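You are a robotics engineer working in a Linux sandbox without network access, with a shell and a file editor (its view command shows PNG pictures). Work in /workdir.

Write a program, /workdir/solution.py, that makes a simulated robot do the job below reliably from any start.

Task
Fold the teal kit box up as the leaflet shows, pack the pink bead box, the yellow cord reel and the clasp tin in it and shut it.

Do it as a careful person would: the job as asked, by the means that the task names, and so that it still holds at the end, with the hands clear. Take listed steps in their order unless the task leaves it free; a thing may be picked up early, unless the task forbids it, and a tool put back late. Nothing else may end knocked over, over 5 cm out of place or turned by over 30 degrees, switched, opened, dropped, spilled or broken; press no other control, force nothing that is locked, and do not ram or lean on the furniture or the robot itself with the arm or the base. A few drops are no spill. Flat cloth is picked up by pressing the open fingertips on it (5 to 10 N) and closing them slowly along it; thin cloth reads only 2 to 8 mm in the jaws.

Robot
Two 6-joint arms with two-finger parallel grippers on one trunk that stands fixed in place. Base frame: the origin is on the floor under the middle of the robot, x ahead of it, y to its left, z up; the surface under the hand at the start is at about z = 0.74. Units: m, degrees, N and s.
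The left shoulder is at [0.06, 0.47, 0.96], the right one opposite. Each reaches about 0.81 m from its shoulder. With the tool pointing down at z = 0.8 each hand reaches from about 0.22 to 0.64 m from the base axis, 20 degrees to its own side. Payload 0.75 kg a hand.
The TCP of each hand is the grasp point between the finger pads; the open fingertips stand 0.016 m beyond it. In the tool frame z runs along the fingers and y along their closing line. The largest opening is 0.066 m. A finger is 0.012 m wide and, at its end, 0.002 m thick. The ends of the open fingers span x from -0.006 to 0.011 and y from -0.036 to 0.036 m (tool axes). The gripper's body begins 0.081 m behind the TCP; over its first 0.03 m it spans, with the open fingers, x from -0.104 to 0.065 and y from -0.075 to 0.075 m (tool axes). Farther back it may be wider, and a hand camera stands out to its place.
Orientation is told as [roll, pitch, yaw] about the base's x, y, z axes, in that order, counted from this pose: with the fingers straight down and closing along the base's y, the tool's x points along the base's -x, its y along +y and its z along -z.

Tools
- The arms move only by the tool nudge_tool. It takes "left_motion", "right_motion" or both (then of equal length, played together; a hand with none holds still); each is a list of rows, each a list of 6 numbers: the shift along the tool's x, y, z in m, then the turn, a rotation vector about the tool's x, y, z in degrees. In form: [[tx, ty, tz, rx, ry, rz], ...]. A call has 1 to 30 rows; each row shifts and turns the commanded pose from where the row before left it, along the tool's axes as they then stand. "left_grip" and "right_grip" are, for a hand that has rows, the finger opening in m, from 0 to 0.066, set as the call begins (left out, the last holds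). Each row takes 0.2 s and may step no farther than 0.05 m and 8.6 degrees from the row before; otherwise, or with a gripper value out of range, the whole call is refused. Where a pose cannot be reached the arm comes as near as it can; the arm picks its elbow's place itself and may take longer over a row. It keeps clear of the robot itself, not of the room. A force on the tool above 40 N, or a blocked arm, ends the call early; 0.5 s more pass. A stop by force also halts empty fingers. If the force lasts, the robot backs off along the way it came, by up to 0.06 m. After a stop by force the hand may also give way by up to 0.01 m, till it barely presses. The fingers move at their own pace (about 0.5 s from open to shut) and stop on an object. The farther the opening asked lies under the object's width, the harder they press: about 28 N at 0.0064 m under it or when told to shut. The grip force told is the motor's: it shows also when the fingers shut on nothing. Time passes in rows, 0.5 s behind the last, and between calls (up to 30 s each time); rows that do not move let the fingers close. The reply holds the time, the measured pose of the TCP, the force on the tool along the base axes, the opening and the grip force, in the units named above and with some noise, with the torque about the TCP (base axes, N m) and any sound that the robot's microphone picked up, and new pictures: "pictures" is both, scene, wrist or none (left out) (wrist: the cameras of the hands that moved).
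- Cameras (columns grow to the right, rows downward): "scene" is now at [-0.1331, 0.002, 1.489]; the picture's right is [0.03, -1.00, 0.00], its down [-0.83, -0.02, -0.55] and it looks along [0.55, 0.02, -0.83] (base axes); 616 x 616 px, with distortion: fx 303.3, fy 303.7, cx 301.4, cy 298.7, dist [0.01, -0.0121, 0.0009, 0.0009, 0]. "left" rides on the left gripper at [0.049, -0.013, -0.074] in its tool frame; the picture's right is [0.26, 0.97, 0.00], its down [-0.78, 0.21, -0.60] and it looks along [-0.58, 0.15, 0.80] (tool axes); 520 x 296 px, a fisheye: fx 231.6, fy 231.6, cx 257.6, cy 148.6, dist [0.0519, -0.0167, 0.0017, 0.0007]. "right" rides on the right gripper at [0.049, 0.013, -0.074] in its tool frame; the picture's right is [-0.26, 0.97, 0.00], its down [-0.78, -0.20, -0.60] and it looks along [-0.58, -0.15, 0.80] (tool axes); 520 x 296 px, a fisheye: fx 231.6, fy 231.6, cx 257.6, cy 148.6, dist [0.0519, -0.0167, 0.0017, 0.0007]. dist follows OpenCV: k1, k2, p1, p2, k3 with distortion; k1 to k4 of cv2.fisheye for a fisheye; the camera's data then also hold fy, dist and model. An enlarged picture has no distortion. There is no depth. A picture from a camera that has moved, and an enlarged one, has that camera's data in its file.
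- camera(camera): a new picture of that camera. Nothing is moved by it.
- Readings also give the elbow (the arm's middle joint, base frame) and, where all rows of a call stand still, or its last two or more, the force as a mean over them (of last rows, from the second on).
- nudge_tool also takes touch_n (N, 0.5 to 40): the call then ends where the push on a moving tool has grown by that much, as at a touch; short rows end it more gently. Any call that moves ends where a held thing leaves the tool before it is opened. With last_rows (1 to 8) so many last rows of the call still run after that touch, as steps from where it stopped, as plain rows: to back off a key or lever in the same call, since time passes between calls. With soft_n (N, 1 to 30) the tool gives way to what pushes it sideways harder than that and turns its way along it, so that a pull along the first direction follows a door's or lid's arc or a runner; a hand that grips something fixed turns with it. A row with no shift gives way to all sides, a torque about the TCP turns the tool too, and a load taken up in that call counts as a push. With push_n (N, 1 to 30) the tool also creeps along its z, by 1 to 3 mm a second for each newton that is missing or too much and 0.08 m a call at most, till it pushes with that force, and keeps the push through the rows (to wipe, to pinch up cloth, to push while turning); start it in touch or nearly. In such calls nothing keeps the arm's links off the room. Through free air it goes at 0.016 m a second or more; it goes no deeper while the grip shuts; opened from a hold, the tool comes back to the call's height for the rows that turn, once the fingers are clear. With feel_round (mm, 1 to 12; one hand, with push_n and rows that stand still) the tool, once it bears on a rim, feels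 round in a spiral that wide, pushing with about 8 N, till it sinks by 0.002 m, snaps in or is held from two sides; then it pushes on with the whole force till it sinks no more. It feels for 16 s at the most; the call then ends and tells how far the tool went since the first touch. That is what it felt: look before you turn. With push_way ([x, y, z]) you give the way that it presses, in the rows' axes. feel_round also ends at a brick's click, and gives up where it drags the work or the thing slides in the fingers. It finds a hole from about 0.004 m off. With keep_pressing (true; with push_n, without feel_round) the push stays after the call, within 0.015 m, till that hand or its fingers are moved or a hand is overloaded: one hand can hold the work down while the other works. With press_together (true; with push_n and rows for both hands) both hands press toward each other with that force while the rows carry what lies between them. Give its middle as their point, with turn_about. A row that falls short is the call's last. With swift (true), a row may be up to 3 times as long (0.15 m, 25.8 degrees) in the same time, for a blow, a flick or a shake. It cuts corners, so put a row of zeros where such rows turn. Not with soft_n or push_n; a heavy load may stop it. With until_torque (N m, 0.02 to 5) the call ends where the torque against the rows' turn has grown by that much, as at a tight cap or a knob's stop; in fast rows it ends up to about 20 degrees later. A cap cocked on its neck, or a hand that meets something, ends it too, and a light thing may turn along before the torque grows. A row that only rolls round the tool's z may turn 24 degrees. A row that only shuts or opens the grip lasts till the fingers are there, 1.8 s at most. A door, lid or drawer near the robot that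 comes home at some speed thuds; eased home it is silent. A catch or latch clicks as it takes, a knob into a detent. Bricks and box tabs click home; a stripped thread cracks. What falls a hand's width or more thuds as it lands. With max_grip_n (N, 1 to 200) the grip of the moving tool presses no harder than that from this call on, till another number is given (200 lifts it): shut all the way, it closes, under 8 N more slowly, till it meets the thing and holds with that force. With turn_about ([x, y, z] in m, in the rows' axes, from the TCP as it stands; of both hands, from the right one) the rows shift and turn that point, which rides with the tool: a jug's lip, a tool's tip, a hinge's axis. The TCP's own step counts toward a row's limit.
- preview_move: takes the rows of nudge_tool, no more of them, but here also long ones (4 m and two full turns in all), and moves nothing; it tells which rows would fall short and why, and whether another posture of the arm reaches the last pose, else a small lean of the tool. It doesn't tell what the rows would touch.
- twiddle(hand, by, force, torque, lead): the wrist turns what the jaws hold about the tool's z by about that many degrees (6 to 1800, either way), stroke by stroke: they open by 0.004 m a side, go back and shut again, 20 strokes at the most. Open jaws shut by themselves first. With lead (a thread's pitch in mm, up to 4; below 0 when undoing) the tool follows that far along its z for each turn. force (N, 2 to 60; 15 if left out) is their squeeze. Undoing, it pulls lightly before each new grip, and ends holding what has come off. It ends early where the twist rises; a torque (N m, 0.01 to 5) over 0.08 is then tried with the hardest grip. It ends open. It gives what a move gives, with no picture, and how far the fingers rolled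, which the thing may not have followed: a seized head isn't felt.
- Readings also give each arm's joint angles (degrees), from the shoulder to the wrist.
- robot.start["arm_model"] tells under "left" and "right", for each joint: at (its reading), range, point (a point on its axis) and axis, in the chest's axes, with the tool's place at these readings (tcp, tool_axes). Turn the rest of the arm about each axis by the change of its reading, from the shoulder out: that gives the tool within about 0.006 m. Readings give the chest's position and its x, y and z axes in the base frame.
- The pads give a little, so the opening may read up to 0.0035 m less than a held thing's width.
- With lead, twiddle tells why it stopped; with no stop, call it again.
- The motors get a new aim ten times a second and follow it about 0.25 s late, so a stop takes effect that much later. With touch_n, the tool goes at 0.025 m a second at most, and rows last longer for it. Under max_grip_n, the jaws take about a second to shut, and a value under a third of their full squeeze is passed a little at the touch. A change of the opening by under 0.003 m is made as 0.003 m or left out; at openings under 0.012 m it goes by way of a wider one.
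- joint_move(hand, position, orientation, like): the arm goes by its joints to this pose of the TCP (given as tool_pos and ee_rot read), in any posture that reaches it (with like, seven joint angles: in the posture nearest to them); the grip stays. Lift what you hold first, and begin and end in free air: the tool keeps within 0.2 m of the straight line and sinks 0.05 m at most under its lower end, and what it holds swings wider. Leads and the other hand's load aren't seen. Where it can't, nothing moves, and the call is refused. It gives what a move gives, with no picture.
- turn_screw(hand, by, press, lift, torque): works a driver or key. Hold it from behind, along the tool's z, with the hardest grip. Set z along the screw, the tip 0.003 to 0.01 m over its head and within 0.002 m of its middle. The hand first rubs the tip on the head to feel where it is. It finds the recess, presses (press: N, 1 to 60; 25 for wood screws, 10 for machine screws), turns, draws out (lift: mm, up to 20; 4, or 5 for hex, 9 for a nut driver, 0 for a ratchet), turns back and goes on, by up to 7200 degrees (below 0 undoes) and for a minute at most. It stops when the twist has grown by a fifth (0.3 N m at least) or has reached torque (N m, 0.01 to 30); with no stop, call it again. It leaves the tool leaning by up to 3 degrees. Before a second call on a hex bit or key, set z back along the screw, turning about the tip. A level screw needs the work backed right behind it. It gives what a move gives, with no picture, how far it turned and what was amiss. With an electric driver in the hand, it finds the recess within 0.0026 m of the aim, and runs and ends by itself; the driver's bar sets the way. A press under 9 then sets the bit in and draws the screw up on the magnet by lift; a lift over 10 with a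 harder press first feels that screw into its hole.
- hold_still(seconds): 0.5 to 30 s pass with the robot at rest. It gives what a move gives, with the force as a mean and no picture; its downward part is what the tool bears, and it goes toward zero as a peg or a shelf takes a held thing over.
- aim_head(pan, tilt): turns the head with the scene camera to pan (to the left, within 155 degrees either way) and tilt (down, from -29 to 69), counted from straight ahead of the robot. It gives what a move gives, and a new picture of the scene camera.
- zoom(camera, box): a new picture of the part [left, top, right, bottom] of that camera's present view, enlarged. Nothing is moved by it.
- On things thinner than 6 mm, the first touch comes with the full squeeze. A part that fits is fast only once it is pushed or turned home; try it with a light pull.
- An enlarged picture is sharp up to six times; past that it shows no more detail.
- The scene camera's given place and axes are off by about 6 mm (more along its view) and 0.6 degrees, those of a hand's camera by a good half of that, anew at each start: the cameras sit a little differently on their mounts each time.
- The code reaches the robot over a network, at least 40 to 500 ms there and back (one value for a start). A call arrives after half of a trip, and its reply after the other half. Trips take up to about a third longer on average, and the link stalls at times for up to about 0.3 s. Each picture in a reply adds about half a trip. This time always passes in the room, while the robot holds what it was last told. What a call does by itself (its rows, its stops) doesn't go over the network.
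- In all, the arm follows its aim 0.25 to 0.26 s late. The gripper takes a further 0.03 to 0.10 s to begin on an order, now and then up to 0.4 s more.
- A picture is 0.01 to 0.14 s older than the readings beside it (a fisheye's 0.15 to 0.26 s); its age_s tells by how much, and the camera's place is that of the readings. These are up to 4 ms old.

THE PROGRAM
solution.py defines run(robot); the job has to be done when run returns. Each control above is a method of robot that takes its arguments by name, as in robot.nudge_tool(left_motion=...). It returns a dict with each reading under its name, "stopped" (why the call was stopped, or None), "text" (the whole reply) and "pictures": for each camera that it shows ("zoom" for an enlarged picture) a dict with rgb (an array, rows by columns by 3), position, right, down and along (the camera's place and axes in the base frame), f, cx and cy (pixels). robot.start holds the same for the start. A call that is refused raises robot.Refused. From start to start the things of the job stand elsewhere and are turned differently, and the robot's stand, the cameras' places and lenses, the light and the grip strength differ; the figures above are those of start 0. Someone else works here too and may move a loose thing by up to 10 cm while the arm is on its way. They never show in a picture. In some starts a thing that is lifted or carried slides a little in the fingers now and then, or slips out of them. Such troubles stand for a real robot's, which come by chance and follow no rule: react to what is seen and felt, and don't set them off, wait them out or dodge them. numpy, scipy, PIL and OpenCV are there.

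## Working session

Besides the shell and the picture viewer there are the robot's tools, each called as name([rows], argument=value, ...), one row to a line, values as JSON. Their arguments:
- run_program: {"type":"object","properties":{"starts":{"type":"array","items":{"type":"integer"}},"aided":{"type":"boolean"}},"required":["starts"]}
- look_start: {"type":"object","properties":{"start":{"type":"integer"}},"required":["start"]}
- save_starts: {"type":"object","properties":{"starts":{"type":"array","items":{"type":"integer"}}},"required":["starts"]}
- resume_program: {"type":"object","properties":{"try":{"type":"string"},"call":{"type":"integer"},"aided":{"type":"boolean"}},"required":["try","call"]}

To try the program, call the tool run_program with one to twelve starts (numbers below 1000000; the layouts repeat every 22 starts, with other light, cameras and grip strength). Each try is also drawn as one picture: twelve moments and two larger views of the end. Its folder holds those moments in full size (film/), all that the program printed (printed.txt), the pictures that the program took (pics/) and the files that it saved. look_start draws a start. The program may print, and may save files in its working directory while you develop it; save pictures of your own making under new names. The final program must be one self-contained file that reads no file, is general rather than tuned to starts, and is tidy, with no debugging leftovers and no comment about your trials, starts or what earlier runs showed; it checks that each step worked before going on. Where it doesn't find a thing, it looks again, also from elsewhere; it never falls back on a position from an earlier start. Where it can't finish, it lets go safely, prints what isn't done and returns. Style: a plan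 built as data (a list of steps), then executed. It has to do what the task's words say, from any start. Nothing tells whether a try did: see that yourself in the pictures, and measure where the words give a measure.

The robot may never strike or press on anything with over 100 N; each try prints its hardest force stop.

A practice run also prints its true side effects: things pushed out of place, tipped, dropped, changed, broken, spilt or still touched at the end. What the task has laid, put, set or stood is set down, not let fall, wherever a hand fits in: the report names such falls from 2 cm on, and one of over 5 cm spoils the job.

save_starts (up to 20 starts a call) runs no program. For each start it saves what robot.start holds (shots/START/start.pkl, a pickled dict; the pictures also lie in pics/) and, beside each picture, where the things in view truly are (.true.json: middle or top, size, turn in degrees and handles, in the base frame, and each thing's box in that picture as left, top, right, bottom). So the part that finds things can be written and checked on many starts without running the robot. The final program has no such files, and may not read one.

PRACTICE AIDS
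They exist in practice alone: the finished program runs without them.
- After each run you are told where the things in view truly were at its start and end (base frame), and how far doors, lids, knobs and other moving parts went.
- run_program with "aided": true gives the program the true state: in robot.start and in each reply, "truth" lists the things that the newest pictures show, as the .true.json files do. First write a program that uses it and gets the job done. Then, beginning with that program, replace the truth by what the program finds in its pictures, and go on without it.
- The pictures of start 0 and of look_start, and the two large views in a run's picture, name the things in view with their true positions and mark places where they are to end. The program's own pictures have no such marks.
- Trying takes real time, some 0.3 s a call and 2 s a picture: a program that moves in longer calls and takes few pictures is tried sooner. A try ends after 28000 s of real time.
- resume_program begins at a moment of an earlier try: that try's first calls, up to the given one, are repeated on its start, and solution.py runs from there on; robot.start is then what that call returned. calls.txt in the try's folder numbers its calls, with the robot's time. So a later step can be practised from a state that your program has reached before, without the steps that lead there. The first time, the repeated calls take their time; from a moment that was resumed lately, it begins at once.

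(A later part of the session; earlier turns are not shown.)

```bash
cd /workdir && sed -n '/=== 13/,$p' runs/083_start7/log.txt | cut -c1-200; echo; sed -n '/=== 13/,$p' runs/083_start14/log.txt | cut -c1-200; echo;  sed -n '/=== 13/,$p' runs/083_start13/log.txt | cut -c1-200
```

```text
=== 13 fold the back wall up #898 t=1132 real=1068
   look 84 #899 [411.3  56.3   0.2] err [0.5 3.9 0.4] wt=90(78) iw=90(101) bw=-0(0) nbe=86(74)
   look 84 #906 [411.4  55.4   0.3] err [-0.2  4.   0.6] wt=90(78) iw=90(101) nbe=86(74)
   look 62/31 #917 [409.7  56.6  -0. ] err [-1.1  5.4  0.6] wt=90(73) iw=90(106) bw=5(0) nbe=86(76)
## trouble (fold the back wall up): the lid does not stay off the table
   find #924 [410.4  56.3  -0.2] err [-0.6  5.1  0.5] wt=90(73) iw=90(106) lid=0(7)
   look 68 #925 [410.1  56.9  -0.5] err [-0.9  5.7  0.1] wt=90(73) iw=90(106) bw=6 lid=0(7)
   look 63 #931 [410.8  56.3  -0.5] err [-1.   5.9  0.3] wt=90(73) iw=90(106) bw=6(1) lid=0(7) nbe=86(76)
   look 58/31 #940 [409.9  56.2  -1. ] err [-1.3  6.2  0.3] wt=90(72) iw=90(107) bw=8(3) nbe=86(80)
   look 47 #953 [408.9  57.5  -2.2] err [-0.1  5.3 -0.2] wt=90(73) iw=90(106) bw=21 lid=0(22) flap=71(62)
## trouble (fold the back wall up): the back wall did not come up
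   find #957 [408.9  57.4  -2.2] err [-0.1  5.2 -0.2] wt=90(73) iw=90(106) lid=0(22) flap=71(62)
   look 47 #958 [408.8  57.5  -2.2] err [-0.2  5.3 -0.2] wt=90(73) iw=90(106) bw=21 lid=0(22) flap=71(62)
   look 41 #965 [408.7  57.6  -2.1] err [-0.7  5.4 -0.6] wt=90(73) iw=90(106) bw=21(4) lid=0(23) nbe=86(80)
   look 48 #976 [407.   58.9  -2. ] err [-1.   4.6 -0.7] wt=90(73) iw=90(106) bw=21 lid=0(23) flap=71(61)
## trouble (fold the back wall up): the back wall did not come up
   find #980 [407.   58.8  -2.1] err [-1.   4.5 -0.8] wt=90(73) iw=90(106) lid=0(23) flap=71(61)
   look 50 #981 [407.1  58.8  -2. ] err [-0.9  4.6 -0.7] wt=90(73) iw=90(106) bw=21 lid=0(23) flap=71(61)
   look 42 #987 [407.   58.4  -1.9] err [-0.8  5.  -0.4] wt=90(73) iw=90(106) bw=21(3) lid=0(23)
   look 46 #1000 [405.8  59.5  -1.6] err [-1.2  3.8 -0.3] wt=90(73) iw=90(106) bw=19 lid=0(25)
## trouble (fold the back wall up): the back wall did not come up
GAVE UP

=== 13 fold the back wall up #764 t=1094 real=1067
   look 90 #765 [410.5  57.4  -0.5] err [0.5 1.5 0.8] wt=90(82) bw=-0(0)
   look 83 #774 [411.2  56.9  -0.6] err [0.8 1.3 0.4] wt=90(82) iw=90(97)
   look 75/42 #784 [411.4  57.3  -0.7] err [0.8 1.5 0.5] wt=90(82) iw=90(97) bw=8(10)
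   look 89 #795 [409.6  60.   -0.5] err [0.6 1.8 0.8] wt=90(82) iw=90(97) bw=30
## done: fold the back wall up
=== 14 pack the pink bead box #796 t=1151 real=1097
   items #797 box [562. 374.] err [-3.  1.] z10 0deg
   look 88 #798 [409.6  60.   -0.6] err [0.6 1.8 0.8] wt=90(82) iw=90(97)
   way left [126.   0.] [381.8  74.3] 89
   items #803 box [562. 378.] err [-3.  5.] z10 0deg
   items #817 box ? err [185. 307.] z13 36deg
   items #819 box ? err [185. 307.] z13 36deg
   items #821 box ? err [185. 307.] z13 36deg
   items #823 box [364.  78.] err [-13.   7.] z13 72deg
## trouble (pack the pink bead box): the pink bead box does not lie well in the box
   find #828 [409.8  60.   -0.6] err [0.8 1.8 0.7] wt=90(82) iw=90(97)
   items #829 box ? err [-13.   7.] z13 72deg
   items #831 box ? err [-13.   7.] z13 72deg
   items #833 box ? err [-13.   7.] z13 72deg
   items #835 box [364.  78.] err [-13.   7.] z13 88deg
   look 85 #836 [409.7  60.   -0.6] err [0.5 1.6 0.6] wt=90(82) iw=90(97)
   way left [358.   0.] [381.9  74.3] 89
   items #841 box [378.  72.] err [1. 1.] z13 -4deg
   way left [446.   0.] [381.9  74.3] 89
   items #847 box [378.  74.] err [1. 3.] z13 4deg
   items #858 box [378.  76.] err [-1.  2.] z13 1deg
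## done: pack the pink bead box
=== 15 pack the yellow cord reel #859 t=1251 real=1161
   items #860 reel [416. 458.] err [-6.  0.] z10
   look 85 #861 [409.7  60.   -0.6] err [0.7 1.8 0.7] wt=90(82) iw=90(97)
   way left [80  0] [453.8  69.5] 89
   items #865 reel [418. 460.] err [-4.  2.] z10
   items #879 reel [458.  74.] err [6. 6.] z13
## done: pack the yellow cord reel
=== 16 pack the clasp tin #880 t=1289 real=1182
   items #881 tin [ 430. -448.] err [5. 4.] z9
   look 85 #882 [409.8  60.   -0.6] err [0.8 1.8 0.7] wt=90(82) iw=90(97)
   way right [100   0] [377.3  14.3] 179
   items #887 tin [ 430. -448.] err [5. 4.] z9
   items #901 tin [376.  20.] err [3. 5.] z12
## done: pack the clasp tin
=== 17 shut the lid #902 t=1332 real=1208
   find #904 [409.5  59.8  -1. ] err [0.5 1.6 0.3] wt=90(82) iw=90(97) flap=70(66)
   look 82 #905 [409.7  59.8  -0.6] err [0.7 1.6 0.7] wt=90(82) iw=90(97) bw=32 lid=-3(-1) flap=70(66)
   look 72 #910 [410.8  59.5   0.2] err [1.6 1.3 1.5] wt=90(86)
   look 54 #925 [408.2  65.   -0.5] err [-0.1  4.3  0.5] lid=59(58) flap=70(65)
   find #959 [411.6  60.4  -0.5] err [0.6 1.2 0.9]
   look 64 #960 [411.4  57.   -0.6] err [ 0.4 -2.2  0.7] bw=59 lid=45
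## trouble (shut the lid): the lid does not stay down between the sides
   find #964 [411.6  60.5  -0.4] err [0.6 1.3 0.9]
   find #966 [411.6  60.4  -0.5] err [0.5 1.2 0.8]
   look 64 #967 [411.4  57.1  -0.6] err [ 0.4 -2.1  0.7] bw=59 lid=45
   look 63 #973 [411.6  57.1  -0.6] err [ 0.3 -2.3  0.5] lid=45(56)
   look 22 #986 [417.1  55.   -0.2] err [ -0.3 -74.2   0.3] bw=90(53) lid=59(57)
   find #1020 [418.3 132.2   0.4] err [0.  2.1 0.4] flap=70(28)
   look 66 #1021 [418.1 128.1   0.3] err [-0.1 -2.   0.3] bw=59 lid=48 flap=70(28)
## trouble (shut the lid): the lid does not stay down between the sides
   find #1025 [418.3 132.2   0.4] err [-0.   2.1  0.3] flap=70(28)
   find #1027 [418.1 132.1   0.5] err [-0.2  2.   0.4] flap=70(28)
   look 66 #1028 [418.2 128.    0.3] err [-0.1 -2.1  0.3] bw=59 lid=48 flap=70(28)
   look 65 #1035 [418.3 128.    0.3] err [ 0.1 -2.1  0.3] lid=48(57)
   look 24 #1049 [423.8 127.8   2.4] err [  2.8 -80.    0.5] iw=90(86) bw=90(53) lid=47(57)
## trouble (shut the lid): the lid does not come over
   find #1059 [394.4 244.6  23. ] err [-26.6  36.7  21. ] iw=90(86) lid=52(57) flap=70(28)
   find #1061 [394.6 237.8  30.3] err [-26.4  30.   28.3] iw=90(86) lid=52(57) flap=70(28)
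   track failed [0.1]
## trouble (shut the lid): the box is not where it was
GAVE UP

=== 13 fold the back wall up #858 t=1155 real=1034
   look 91 #859 [401.4  58.9   0.4] err [ 4.7 -2.  -0.4] wt=90(84) bw=-0(-0)
   look 86 #866 [401.5  58.9   0.3] err [ 4.7 -1.9 -0.3] wt=90(84) iw=90(95)
   look 77/54 #876 [401.2  59.    0.3] err [ 4.6 -2.  -0.2] wt=90(84) iw=90(95) bw=9(10)
   look 90 #888 [399.   61.3   0.4] err [ 5.  -1.9  0.4] wt=90(84) iw=90(95) bw=30
## done: fold the back wall up
=== 14 pack the pink bead box #889 t=1209 real=1064
   items #890 box [340. 534.] err [ 7. -2.] z10 0deg
   look 91 #891 [399.   61.3   0.4] err [ 5.  -1.9  0.4] wt=90(84) iw=90(95)
   way left [178.   0.] [370.9  75.1] 90
   items #895 box [340. 536.] err [7. 0.] z10 0deg
   items #908 box [374.  76.] err [9. 0.] z13 0deg
## done: pack the pink bead box
=== 15 pack the yellow cord reel #909 t=1247 real=1086
   items #910 reel [606. 326.] err [ 4. -2.] z10
   look 89 #911 [399.   61.2   0.4] err [ 5.  -2.   0.4] wt=90(84) iw=90(95)
   way left [ 80 -10] [442.9  71.5] 90
   items #916 reel [608. 326.] err [ 6. -2.] z10
   items #929 reel [442.  72.] err [6. 2.] z13
## done: pack the yellow cord reel
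=== 16 pack the clasp tin #930 t=1286 real=1108
   items #931 tin [ 602. -318.] err [3. 0.] z9
   look 88 #932 [399.   61.2   0.4] err [ 5.  -2.   0.4] wt=90(84) iw=90(95)
   way right [120   0] [367.3  15. ] 180
   items #936 tin [ 602. -320.] err [ 3. -2.] z9
   items #950 tin [370.  18.] err [7. 1.] z12
## done: pack the clasp tin
=== 17 shut the lid #951 t=1327 real=1128
   find #953 [398.6  60.9  -0.1] err [ 4.6 -2.3 -0.1] wt=90(84) iw=90(95)
   look 86 #954 [398.8  61.1   0.3] err [ 4.8 -2.1  0.3] wt=90(84) iw=90(95) bw=32 lid=-3(-1)
   look 84 #961 [399.8  61.    0.5] err [ 5.2 -1.6  0.1]
   look 29 #975 [398.7  65.3  -2.3] err [  6.7 -57.7  -3. ] wt=90(94) iw=90(85) bw=90(72) lid=55(36)
   find #1009 [400.4 612.7 -17.9] err [ 82.8 122.1 -18.6] wt=90(79) iw=90(100) lid=78(93) flap=80(87)
   misfit 0.17
   misfit 0.08
## trouble (shut the lid): the lid does not stay down between the sides
   find #1013 [359.7 604.9   0.7] err [ 44.2 105.3  -0. ] wt=90(79) iw=90(100) lid=78(93) flap=80(87)
   find #1015 [359.2 604.9   0.5] err [ 43.7 105.3  -0.2] wt=90(79) iw=90(100) lid=78(92) flap=80(87)
   misfit 0.10
   misfit 0.03
   find #1029 [358.4 594.7   0.7] err [ 6.7 -2.5  0. ] wt=90(78) iw=90(101)
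   misfit 0.96
   misfit 0.99
## done: shut the lid
=== end #1030 t=1446 real=1209
```

```bash
cd /workdir && cat dev3/p5_job.py; cat dev3/p8_plan.py; cat dev/m.py; ls runs/083_start14 runs/083_start14/film; ls runs/083_start14/pics | tail -40
```

```text
LEAFLET_LEAN = 18.0
ASIDE = 90.0, 52.0  # the floor's distance toward the front wall's arm, before and after the front ears are in
ELBOW_ROOM = {1: (330, 163), 0: (358, 140), -1: (382, 124)}  # the floor's least distances from robot and leaflet
DRAG_SPOTS = (15, -245), (70, -180), (120, -120), (180, -60)  # where along the box two fingers may press to slide it
HAND_POINTS = np.array([[4, -33, 16], [4, 33, 16], [-40, -78, -74], [-40, 78, -74], [25, -78, -74], [25, 78, -74],
                        [65, 0, -72], [-105, -25, -99], [-105, 25, -99], [-105, 0, -144], [0, 0, -230]], float)


def strain(arm, poses):
    """How awkward a run of poses is for an arm; infinite where it cannot be done."""
    try:
        joints = np.array([arm.solve(pose) for pose in poses])
    except Trouble:
        return np.inf
    roll = joints[:, 5]
    return abs(roll).max() + 5 * max(0, 25 - joints[:, 4].min()) + 300 * (abs(np.diff(roll)) > 150).any()


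def raised(arm, pose, height):
    """A pose with its fingertips lifted to a height, drawn toward the shoulder as far as the reach demands."""
    lift = max(0, TABLE + height - min((pose[0] + pose[1] @ [TIP_X, side, TIP_Z])[2] for side in (-33, 33)))
    for back in (0, 15, 30, 60, 100):
        above = pose[0] + lift * UP + back * unit((arm.shoulder - pose[0]) * [1, 1, 0]), pose[1]
        if strain(arm, [above]) < np.inf:
            return above
    raise Trouble(f"the {arm.name} arm cannot reach over its work")


def resting_place(arm):
    return np.array([330, -470 * arm.sign, 1000])


def at_work(arm):
    return np.linalg.norm(arm.pose()[0] - resting_place(arm)) > 30


class Job:
    """What is known of the work, and the moves that all steps share."""

    def __init__(self, robot):
        self.rig = Rig(robot)
        self.eyes = Eyes(self.rig)
        self.arms = list(self.rig.arms.values())
        self.box = Box(np.zeros(len(NAMES) + 2))
        self.near, self.foot, self.ends = None, np.inf, (0, 0)
        self.front_arm, self.back_arm = self.arms
        self.flat, self.items, self.laden = {}, {}, None
        self.foldings = [{}]

    def headroom(self):
        return max(125, np.vstack(self.box.outlines())[:, 2].max() - TABLE + 30)

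    def room(self, pose):
        """How far a hand in this pose keeps from the leaflet."""
        x, y, z = (pose[0] + HAND_POINTS @ pose[1].T).T
        ahead = self.foot + (z - TABLE) * sin(LEAFLET_LEAN) / cos(LEAFLET_LEAN) - x
        return np.max([ahead, self.ends[0] - y, y - self.ends[1]], 0).min()

    def rise(self, arm):
        now = arm.pose(arm.goal)
        above = raised(arm, now, self.headroom())
        if above[0][2] > now[0][2] + 8:
            self.rig.move(arm, [above], step=25, rest=0)

    def hover(self, arm, pose):
        self.rise(arm)
        self.rig.travel(arm, raised(arm, pose, self.headroom()))

    def approach(self, arm, pose, grip):
        self.hover(arm, pose)
        self.rig.settle(arm, pose, grip=grip, max_grip_n=200)

    def park(self, *arms):
        for arm in arms:
            if at_work(arm):
                self.rise(arm)
                self.rig.travel(arm, (resting_place(arm), DOWN_POSE))

    def let_go(self):
        """Sets down what is carried, opens both hands and takes them out of the work."""
        if self.laden:
            arm, self.laden = self.laden, None
            place, axes = arm.pose(arm.goal)
            with contextlib.suppress(Trouble):
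                self.rig.move(arm, [(place + (TABLE + 4 - arm.tip()[2]) * UP, axes)], step=8, touch_n=12)
        for arm in self.arms:
            with contextlib.suppress(Trouble):
                self.rig.forget(arm)
                self.rig.move(arm, [arm.pose()], rest=3, grip=arm.opening + 18, max_grip_n=200)
        for arm in sorted(self.arms, key=lambda arm: -arm.tip()[2]):
            with contextlib.suppress(Trouble):
                self.park(arm)

    def lookouts(self):
        """Views of the table: from the head with the arms aside, then from each hand at several places."""
        self.park(*self.arms)
        yield self.eyes.table()
        for arm in self.arms:
            for x, y, heading in ((330, 400, 0), (480, 400, 0), (400, 220, 40), (340, 60, 60)):
                lookout = np.array([x, -y * arm.sign, 960]), rz(heading * arm.sign) @ DOWN_POSE
                if self.room(lookout) > 40:
                    self.rig.travel(arm, lookout)
                    yield self.eyes.wrist(arm)
            self.park(arm)

    def find_box(self, doubt=48):
        for view in self.lookouts():
            with contextlib.suppress(Trouble):
                self.box, closer = self.eyes.find_box(self.box, view, doubt, self.foldings)
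                return closer
        raise Trouble("the box is nowhere to be seen")

    def notice(self, view, *names):
        """Notes where a view shows these things; returns those that it does not show."""
        found = find_items(view)
        self.items.update({name: found[name] for name in names if name in found})
        return [name for name in names if name not in found]

    def find_items(self, *names):
        for view in self.lookouts():
            names = self.notice(view, *names)
            if not names:
                return
        raise Trouble(f"the {names[0]} is nowhere to be seen")

    def look(self, moved=None, arm=None):
        self.box = self.eyes.track(self.box, moved or {}, arm)

    def span(self, end):
        """How far ahead the box may lie for work at its far (1) or near (-1) end, or between."""
        behind, beyond = ELBOW_ROOM[end]
        low = max(behind + 5 * min(self.rig.squeezes, 3), self.near + 92)
        return low, max(low + 8, self.foot - beyond)

    def home(self, end=0, aside=None):
        """The place and turn in which the box is best worked on."""
        low, high = self.span(end)
        margin = min(8, (high - low) / 2)
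        x = np.clip(394, low + margin, high - margin)
        aside = aside or ASIDE[int(min(self.box[f"{side} front ear"] for side in ENDS.values()) > 70)]
        side = -self.front_arm.sign
        return np.array([x, aside * side, self.box.turn + (270 - 90 * side - self.box.turn) % 360 - 180])

    def press(self, arm, pose, force, grip=OPEN):
        self.approach(arm, (pose[0] + 10 * UP, pose[1]), grip)
        self.rig.move(arm, [pose], step=4, rest=0)
        self.rig.move(arm, [pose], force=-force * UP)

    def hold(self, arm, y, lean):
        """Holds the box down with two open fingertips on its middle line, the hand leaning away from the floor."""
        outward = self.box.way(0, np.sign(y))
        axes = max((tool_axes(-outward * sin(lean) - UP * cos(lean), self.box.way(way, 0)) for way in (1, -1)),
                   key=lambda axes: axes[:, 0] @ outward)
        self.press(arm, tip_pose(self.box.at(0, y, THICK), axes), 18)

    def drag_path(self, arm, points):
        """The cost and the poses of leading a fingertip along these points, as upright as the reach allows."""
        options, outs = [], [unit((point - arm.shoulder) * [1, 1, 0]) for point in points]
        for lean in (8, 18, 28, 38):
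            poses = [tip_pose(point, tool_axes(out * sin(lean) - UP * cos(lean), np.cross(UP, out)))
                     for point, out in zip(points, outs)]
            cramped = max(0, max(290 + 2 * lean, self.near + 40) - min(point[0] for point in points))
            options.append((strain(arm, poses + [(place + 60 * UP, axes) for place, axes in poses]) + lean + cramped, poses))
        return min(options, key=lambda option: option[0])

    def lay(self, end=0, slack=1.0):
        """Slides the box home, under a finger of each hand; tells whether it had to."""
        for attempt in range(5):
            start, goal, (low, high) = self.box.state[:3], self.home(end), self.span(end)
            if low <= start[0] <= high and (abs(goal - start) < slack * np.array([12, 10, 3]) * (1 + attempt / 2)).all():
                return attempt > 0
            count = min(28, 4 + int((abs(goal - start) / [7, 7, 1.5]).max()))
            boxes = [self.box.placed(*place) for place in np.linspace(start, goal, count)]
            options = [{arm: self.drag_path(arm, [box.at(0, y, THICK) for box in boxes])
                        for arm, y in zip((self.front_arm, self.back_arm), spots)}
                       for spots in DRAG_SPOTS[:1 if self.box["far side"] > 4 else None]]
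            best = min(options, key=lambda option: sum(cost for cost, _ in option.values()))
            paths = {arm: path for arm, (_, path) in best.items()}
            self.park(self.back_arm)
            for arm, path in paths.items():
                self.press(arm, path[0], 12, 0)
            self.rig.slide(paths, 12)
            self.find_box()
        raise Trouble("the box does not slide into place")


def survey(job):
    job.park(*job.arms)
    job.near, job.foot, job.ends = table_bounds(job.eyes.table())
    scene = job.find_box(176)
    job.front_arm, job.back_arm = sorted(job.arms, key=lambda arm: arm.sign * job.box.way(0, 1)[1])
    return scene


def viewpoints(job, arm, count):
    """Joint angles, as unlike each other as can be, at which a hand's camera sees much of the blank."""
    edge = job.box.carry(Box.blank.owner, Box.blank.points)[Box.blank.cut][::12]
    joints = []
    for x, y, lean, spin in itertools.product((330, 390, 450), range(-60, 260, 60),
                                              ((0, 0), (32, 0), (-32, 0), (0, 32), (0, -32)), range(0, 360, 45)):
        pose = tip_pose(np.array([x, -y * arm.sign, TABLE + 95]), rx(lean[0]) @ ry(lean[1]) @ rz(spin) @ DOWN_POSE)
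        if strain(arm, [pose]) > 150 or job.room(pose) < 70 or (pose[0] + HAND_POINTS @ pose[1].T)[:, 0].min() < 220:
            continue
        q, lens = arm.solve(pose), job.eyes.lenses[arm]
        camera = job.eyes.hand_camera(arm, q, 0, arm.cal)
        seen = lens.holds(lens.pixels(edge, camera)) & (np.linalg.norm(edge - camera[0], axis=1) < 330)
        if q[1] < 58 and q[2] > 30 and q[4] > 22 and abs(q[3]) < 100 and seen.mean() > 0.4:
            joints.append(q)
    if not joints:
        raise Trouble(f"the {arm.name} hand cannot see the blank")
    chosen = joints[:1]
    for _ in range(count - 1):
        gaps = np.linalg.norm((np.array(joints)[:, None] - chosen) * [2, 2, 1.5, 1, 1.2, 0.6], axis=2).min(1)
        chosen.append(joints[np.argmax(gaps)])
    return sorted(chosen, key=lambda q: q[5])


def calibrate(job):
    """Finds the blank, then measures the arms and cameras against it."""
    scene, shots = survey(job), []
    for arm in job.arms:
        for q in viewpoints(job, arm, 14):
            job.rig.travel(arm, arm.pose(q))
            shots.append((arm, arm.q, arm.way, job.eyes.wrist(arm)))
        job.park(arm)
    before, _ = job.eyes.find_box(job.box, job.eyes.table(), 40)
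    if (abs(before.state[:3] - job.box.state[:3]) > [3, 3, 1]).any():
        raise Trouble("the blank moved while it was being measured")
    job.box, fits = job.eyes.calibrate(job.box, scene, shots)
    if np.percentile(fits, 25) < 0.3:
        raise Trouble("the pictures of the blank do not agree")
    job.near, job.foot, job.ends = table_bounds(job.eyes.table())
# What each step achieves, the function that does and checks it, and that function's arguments.
PLAN = [
    ("find and measure the blank", calibrate, ()),
    ("clear the work area", clear, ()),
    ("loosen the inner wall", crease, ("inner wall", "front_arm", (0, 139.5), INNER, 13, 160, 30)),
    ("fold the far side up", crease, ("far side", "front_arm", (HALF, 50), SIDE, 58)),
    ("fold the near side up", crease, ("near side", "front_arm", (-HALF, 50), SIDE, 76)),
    ("set the far side upright", set_far_side, ()),
    ("fold the front ears in", fold_ears, ("front", "front_arm", "back_arm", -110, 25)),
    ("fold the back ears in", fold_ears, ("back", "back_arm", "front_arm", 120, 15)),
    ("check that the work area is clear", clear, ()),
    ("fold the front wall up and lock the inner wall", roll_front, ()),
    ("fold the far wing up", crease, ("far wing", "back_arm", (82, -236), WING, 87.5, 161.5)),
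    ("fold the near wing up", crease, ("near wing", "back_arm", (-82, -236), WING, 87.5, 161.5)),
    ("fold the flap up", crease, ("flap", "back_arm", (0, -303), FLAP, 65, 135)),
    ("fold the back wall up", raise_back, ()),
    *((f"pack the {name}", pack, (name,)) for name in ITEMS),
    ("shut the lid", shut, ()),
]
ATTEMPTS = 4


def carry_out(job, title, step, arguments):
    """Does one step, starting afresh from a new look at the box when it goes wrong; tells whether it worked."""
    for attempt in range(ATTEMPTS):
        try:
            if attempt and step is not calibrate:
                job.find_box()
            step(job, *arguments)
            print("done:", title)
            return True
        except Trouble as trouble:
            print(f"trouble ({title}): {trouble}")
            job.let_go()
    return False


def run(robot):
    job = Job(robot)
    for index, step in enumerate(PLAN):
        if not carry_out(job, *step):
            print("not done:", "; ".join(title for title, _, _ in PLAN[index:]))
            return
#!/usr/bin/env python3
# montage of the newest run: m.py [pattern] [cols] [scale] [first] [count]
import sys,glob,cv2,numpy as np,os
d=os.environ.get('RUN') or sorted(glob.glob('/workdir/runs/*'))[-1]
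if not os.path.isdir(d): d=glob.glob('/workdir/runs/%s*'%d)[0]
pat=sys.argv[1] if len(sys.argv)>1 else 'zoom'
cols=int(sys.argv[2]) if len(sys.argv)>2 else 3
sc=float(sys.argv[3]) if len(sys.argv)>3 else 0.7
f=sorted(sum([glob.glob(d+'/pics/*%s*.png'%p) for p in pat.split(',')],[]))
if len(sys.argv)>4: f=f[int(sys.argv[4]):]
if len(sys.argv)>5: f=f[:int(sys.argv[5])]
ims=[]
for p in f:
    im=cv2.imread(p); im=cv2.resize(im,None,fx=sc,fy=sc,interpolation=cv2.INTER_AREA); cv2.putText(im,os.path.basename(p)[:-4],(4,16),0,.5,(0,255,255),1); ims.append(im)
H=max(i.shape[0] for i in ims);W=max(i.shape[1] for i in ims)
ims=[np.pad(i,((0,H-i.shape[0]),(0,W-i.shape[1]),(0,0))) for i in ims]
while len(ims)%cols: ims.append(ims[0]*0)
cv2.imwrite('/workdir/tmp/a.png',np.vstack([np.hstack(ims[i:i+cols]) for i in range(0,len(ims),cols)])); print(d,len(f))
runs/083_start14:
calls.txt
film
film.png
job_0003.pkl
job_0072.pkl
job_0106.pkl
job_0177.pkl
job_0239.pkl
job_0341.pkl
job_0370.pkl
job_0418.pkl
job_0490.pkl
job_0492.pkl
job_0538.pkl
job_0620.pkl
job_0711.pkl
job_0764.pkl
job_0796.pkl
job_0859.pkl
job_0880.pkl
job_0902.pkl
log.txt
pics
printed.txt
solution.py
tr_0107.pkl
tr_0130.pkl
tr_0142.pkl
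tr_0153.pkl
tr_0165.pkl
tr_0176.pkl
tr_0178.pkl
tr_0183.pkl
tr_0194.pkl
tr_0206.pkl
tr_0218.pkl
tr_0238.pkl
tr_0240.pkl
tr_0265.pkl
tr_0275.pkl
tr_0286.pkl
tr_0297.pkl
tr_0319.pkl
tr_0340.pkl
tr_0342.pkl
tr_0351.pkl
tr_0365.pkl
tr_0369.pkl
tr_0371.pkl
tr_0372.pkl
tr_0379.pkl
tr_0393.pkl
tr_0395.pkl
tr_0411.pkl
tr_0413.pkl
tr_0419.pkl
tr_0420.pkl
tr_0448.pkl
tr_0464.pkl
tr_0466.pkl
tr_0483.pkl
tr_0485.pkl
tr_0499.pkl
tr_0508.pkl
tr_0537.pkl
tr_0539.pkl
tr_0543.pkl
tr_0553.pkl
tr_0566.pkl
tr_0581.pkl
tr_0598.pkl
tr_0619.pkl
tr_0621.pkl
tr_0626.pkl
tr_0637.pkl
tr_0650.pkl
tr_0668.pkl
tr_0688.pkl
tr_0710.pkl
tr_0712.pkl
tr_0717.pkl
tr_0729.pkl
tr_0740.pkl
tr_0763.pkl
tr_0765.pkl
tr_0774.pkl
tr_0784.pkl
tr_0795.pkl
tr_0798.pkl
tr_0836.pkl
tr_0861.pkl
tr_0882.pkl
tr_0905.pkl
tr_0910.pkl
tr_0925.pkl
tr_0960.pkl
tr_0967.pkl
tr_0973.pkl
tr_0986.pkl
tr_1021.pkl
tr_1028.pkl
tr_1035.pkl
tr_1049.pkl
tr_1062.pkl

runs/083_start14/film:
00_0s.png
01_41s.png
02_91s.png
03_149s.png
04_240s.png
05_389s.png
06_533s.png
07_692s.png
08_857s.png
09_1059s.png
10_1307s.png
11_1583s.png
890_left.json
890_left.png
892_left.json
892_left.png
894_left.json
894_left.png
895_zoom.json
895_zoom.png
900_left.json
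900_left.png
906_left.json
906_left.png
918_zoom.json
918_zoom.png
920_zoom.json
920_zoom.png
921_zoom.json
921_zoom.png
925_left.json
925_left.png
939_zoom.json
939_zoom.png
941_zoom.json
941_zoom.png
942_zoom.json
942_zoom.png
947_right.json
947_right.png
962_zoom.json
962_zoom.png
964_zoom.json
964_zoom.png
965_zoom.json
965_zoom.png
966_zoom.json
966_zoom.png
971_zoom.json
971_zoom.png
986_zoom.json
986_zoom.png
```

```bash
cd /workdir && python3 - <<'E'
import cv2,numpy as np,glob
def L(p,s=1): im=cv2.imread(p); im=cv2.resize(im,(520,int(520*im.shape[0]/im.shape[1])),interpolation=cv2.INTER_AREA); cv2.putText(im,p.split('/')[1][4:]+' '+p.split('/')[-1],(4,16),0,.5,(0,255,255),1); return np.pad(im,((0,520-im.shape[0]),(0,0),(0,0)))
for s in (14,13,7): print(sorted(glob.glob(f'runs/083_start{s}/pics/*.png'),key=lambda p:int(p.split('/')[-1].split('_')[0]))[-22:])
E
grep -n "^9[0-9][0-9]\b\|^ *9[0-9][0-9]" runs/083_start14/calls.txt | sed -n 1,70p | cut -c1-160
```

```text
['runs/083_start14/pics/1025_zoom.png', 'runs/083_start14/pics/1026_zoom.png', 'runs/083_start14/pics/1027_zoom.png', 'runs/083_start14/pics/1028_zoom.png', 'runs/083_start14/pics/1029_zoom.png', 'runs/083_start14/pics/1035_zoom.png', 'runs/083_start14/pics/1049_zoom.png', 'runs/083_start14/pics/1082_zoom.png', 'runs/083_start14/pics/1083_zoom.png', 'runs/083_start14/pics/1084_zoom.png', 'runs/083_start14/pics/1087_zoom.png', 'runs/083_start14/pics/1088_zoom.png', 'runs/083_start14/pics/1089_zoom.png', 'runs/083_start14/pics/1090_zoom.png', 'runs/083_start14/pics/1091_zoom.png', 'runs/083_start14/pics/1099_zoom.png', 'runs/083_start14/pics/1113_zoom.png', 'runs/083_start14/pics/1122_zoom.png', 'runs/083_start14/pics/1123_zoom.png', 'runs/083_start14/pics/1124_zoom.png', 'runs/083_start14/pics/1125_zoom.png',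 'runs/083_start14/pics/1126_zoom.png']
['runs/083_start13/pics/968_zoom.png', 'runs/083_start13/pics/970_zoom.png', 'runs/083_start13/pics/971_zoom.png', 'runs/083_start13/pics/976_left.png', 'runs/083_start13/pics/990_zoom.png', 'runs/083_start13/pics/992_zoom.png', 'runs/083_start13/pics/993_zoom.png', 'runs/083_start13/pics/997_right.png', 'runs/083_start13/pics/1011_zoom.png', 'runs/083_start13/pics/1013_zoom.png', 'runs/083_start13/pics/1014_zoom.png', 'runs/083_start13/pics/1015_zoom.png', 'runs/083_start13/pics/1022_zoom.png', 'runs/083_start13/pics/1037_zoom.png', 'runs/083_start13/pics/1071_zoom.png', 'runs/083_start13/pics/1072_zoom.png', 'runs/083_start13/pics/1075_zoom.png', 'runs/083_start13/pics/1076_zoom.png', 'runs/083_start13/pics/1077_zoom.png', 'runs/083_start13/pics/1078_zoom.png', 'runs/083_start13/pics/1091_zoom.png', 'runs/083_start13/pics/1092_zoom.png']
['runs/083_start7/pics/956_right.png', 'runs/083_start7/pics/958_zoom.png', 'runs/083_start7/pics/965_zoom.png', 'runs/083_start7/pics/975_zoom.png', 'runs/083_start7/pics/976_right.png', 'runs/083_start7/pics/982_zoom.png', 'runs/083_start7/pics/983_zoom.png', 'runs/083_start7/pics/984_zoom.png', 'runs/083_start7/pics/990_zoom.png', 'runs/083_start7/pics/999_zoom.png', 'runs/083_start7/pics/1000_right.png', 'runs/083_start7/pics/1013_zoom.png', 'runs/083_start7/pics/1016_zoom.png', 'runs/083_start7/pics/1017_zoom.png', 'runs/083_start7/pics/1018_zoom.png', 'runs/083_start7/pics/1025_zoom.png', 'runs/083_start7/pics/1037_zoom.png', 'runs/083_start7/pics/1040_zoom.png', 'runs/083_start7/pics/1041_zoom.png', 'runs/083_start7/pics/1042_zoom.png', 'runs/083_start7/pics/1048_zoom.png', 'runs/083_start7/pics/1061_zoom.png']
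900:900 1329.9 s zoom
901:901 1332.2 s hold_still
902:902 1332.4 s zoom
903:903 1333.2 s zoom
904:904 1333.5 s zoom
905:905 1336.8 s joint_move
906:906 1339.3 s nudge_tool
907:907 1340.6 s nudge_tool
908:908 1341.7 s nudge_tool
909:909 1341.9 s zoom
910:910 1344.0 s joint_move
911:911 1346.3 s nudge_tool
912:912 1347.4 s nudge_tool
913:913 1348.5 s nudge_tool
914:914 1349.8 s nudge_tool
915:915 1354.5 s nudge_tool
916:916 1358.2 s nudge_tool
917:917 1359.4 s nudge_tool
918:918 1360.5 s nudge_tool
919:919 1361.6 s nudge_tool
920:920 1362.7 s nudge_tool
921:921 1363.8 s nudge_tool
922:922 1364.9 s nudge_tool
923:923 1367.0 s nudge_tool
924:924 1367.1 s zoom
925:925 1369.2 s nudge_tool
926:926 1372.1 s nudge_tool
927:927 1373.1 s nudge_tool
928:928 1374.4 s nudge_tool
929:929 1375.5 s nudge_tool
930:930 1376.8 s nudge_tool
931:931 1377.8 s nudge_tool
932:932 1379.1 s nudge_tool
933:933 1380.2 s nudge_tool
934:934 1381.5 s nudge_tool
935:935 1382.6 s nudge_tool
936:936 1383.8 s nudge_tool
937:937 1384.9 s nudge_tool
938:938 1386.2 s nudge_tool
939:939 1387.3 s nudge_tool
940:940 1388.4 s nudge_tool
941:941 1389.5 s nudge_tool
942:942 1392.9 s nudge_tool
943:943 1394.6 s nudge_tool
944:944 1396.3 s nudge_tool
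945:945 1398.2 s nudge_tool
946:946 1399.3 s nudge_tool
947:947 1400.8 s nudge_tool
948:948 1402.0 s nudge_tool
949:949 1403.3 s nudge_tool
950:950 1405.6 s nudge_tool
951:951 1409.5 s nudge_tool
952:952 1411.7 s nudge_tool
953:953 1413.6 s joint_move
954:954 1415.5 s nudge_tool
955:955 1417.3 s joint_move
956:956 1421.0 s hold_still
957:957 1421.2 s zoom
958:958 1422.0 s zoom
959:959 1422.3 s zoom
960:960 1425.1 s nudge_tool
961:961 1426.6 s nudge_tool
962:962 1426.8 s zoom
963:963 1428.5 s zoom
964:964 1428.8 s zoom
965:965 1429.7 s zoom
966:966 1430.0 s zoom
967:967 1433.0 s joint_move
968:968 1435.9 s nudge_tool
969:969 1437.0 s nudge_tool
```

```bash
cd /workdir && cat > dev/v <<'E'
#!/usr/bin/env python3
# dev/v cols width run:pic run:pic ...   -> tmp/a.png
import sys,glob,cv2,numpy as np
cols,W=int(sys.argv[1]),int(sys.argv[2]); ims=[]
for a in sys.argv[3:]:
    r,ps=a.split(':'); d=glob.glob('/workdir/runs/'+r)[0]
    for p in ps.split(','):
        if '-' in p:
            lo,hi=map(int,p.split('-')); fs=sorted([f for f in glob.glob(d+'/pics/*.png') if lo<=int(f.split('/')[-1].split('_')[0])<=hi],key=lambda f:int(f.split('/')[-1].split('_')[0]))
        else: fs=glob.glob(d+'/pics/%03d_*.png'%int(p)) if p.isdigit() else sorted(glob.glob(d+'/'+p))
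        for f in fs:
            im=cv2.imread(f); im=cv2.resize(im,(W,int(W*im.shape[0]/im.shape[1])),interpolation=cv2.INTER_AREA); cv2.putText(im,r[-7:]+' '+f.split('/')[-1][:-4],(4,16),0,.5,(0,255,255),1); ims.append(im)
rows=[]
for i in range(0,len(ims),cols):
    g=ims[i:i+cols]; H=max(x.shape[0] for x in g); g=[np.pad(x,((0,H-x.shape[0]),(0,0),(0,0))) for x in g]
    rows.append(np.pad(np.hstack(g),((0,0),(0,W*(cols-len(g))),(0,0))))
cv2.imwrite('/workdir/tmp/a.png',np.vstack(rows)); print(len(ims))
E
chmod +x dev/v; ls runs/083_start14/pics | grep png | sort -n | tail -34 | tr '\n' ' '
```

```text
941_zoom.png 942_zoom.png 947_right.png 962_zoom.png 964_zoom.png 965_zoom.png 966_zoom.png 971_zoom.png 986_zoom.png 1020_zoom.png 1021_zoom.png 1022_zoom.png 1025_zoom.png 1026_zoom.png 1027_zoom.png 1028_zoom.png 1029_zoom.png 1035_zoom.png 1049_zoom.png 1082_zoom.png 1083_zoom.png 1084_zoom.png 1087_zoom.png 1088_zoom.png 1089_zoom.png 1090_zoom.png 1091_zoom.png 1099_zoom.png 1113_zoom.png 1122_zoom.png 1123_zoom.png 1124_zoom.png 1125_zoom.png 1126_zoom.png 
```

```bash
cd /workdir && dev/v 3 520 083_start14:966,971,986,1022,1035,1049
```

```text
6
```

View /workdir/tmp/a.png

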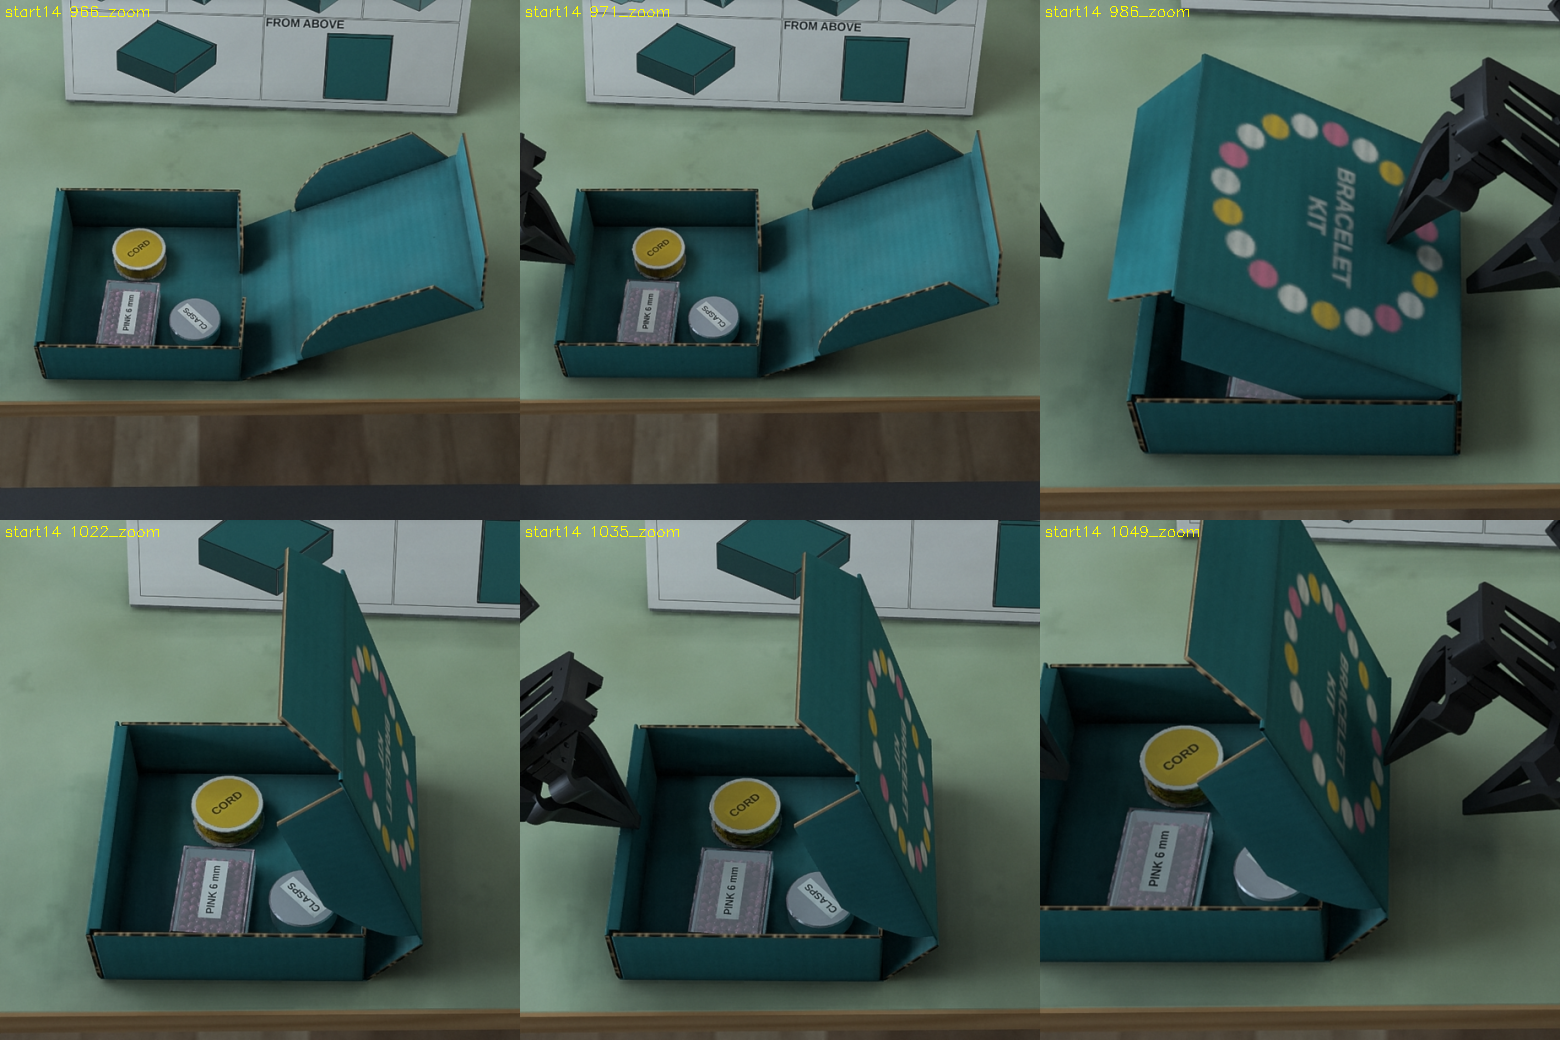

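```bash
cd /workdir && dev/v 3 520 083_start13:1015,1022,1037,1071,1072,1092
```

```text
6
```

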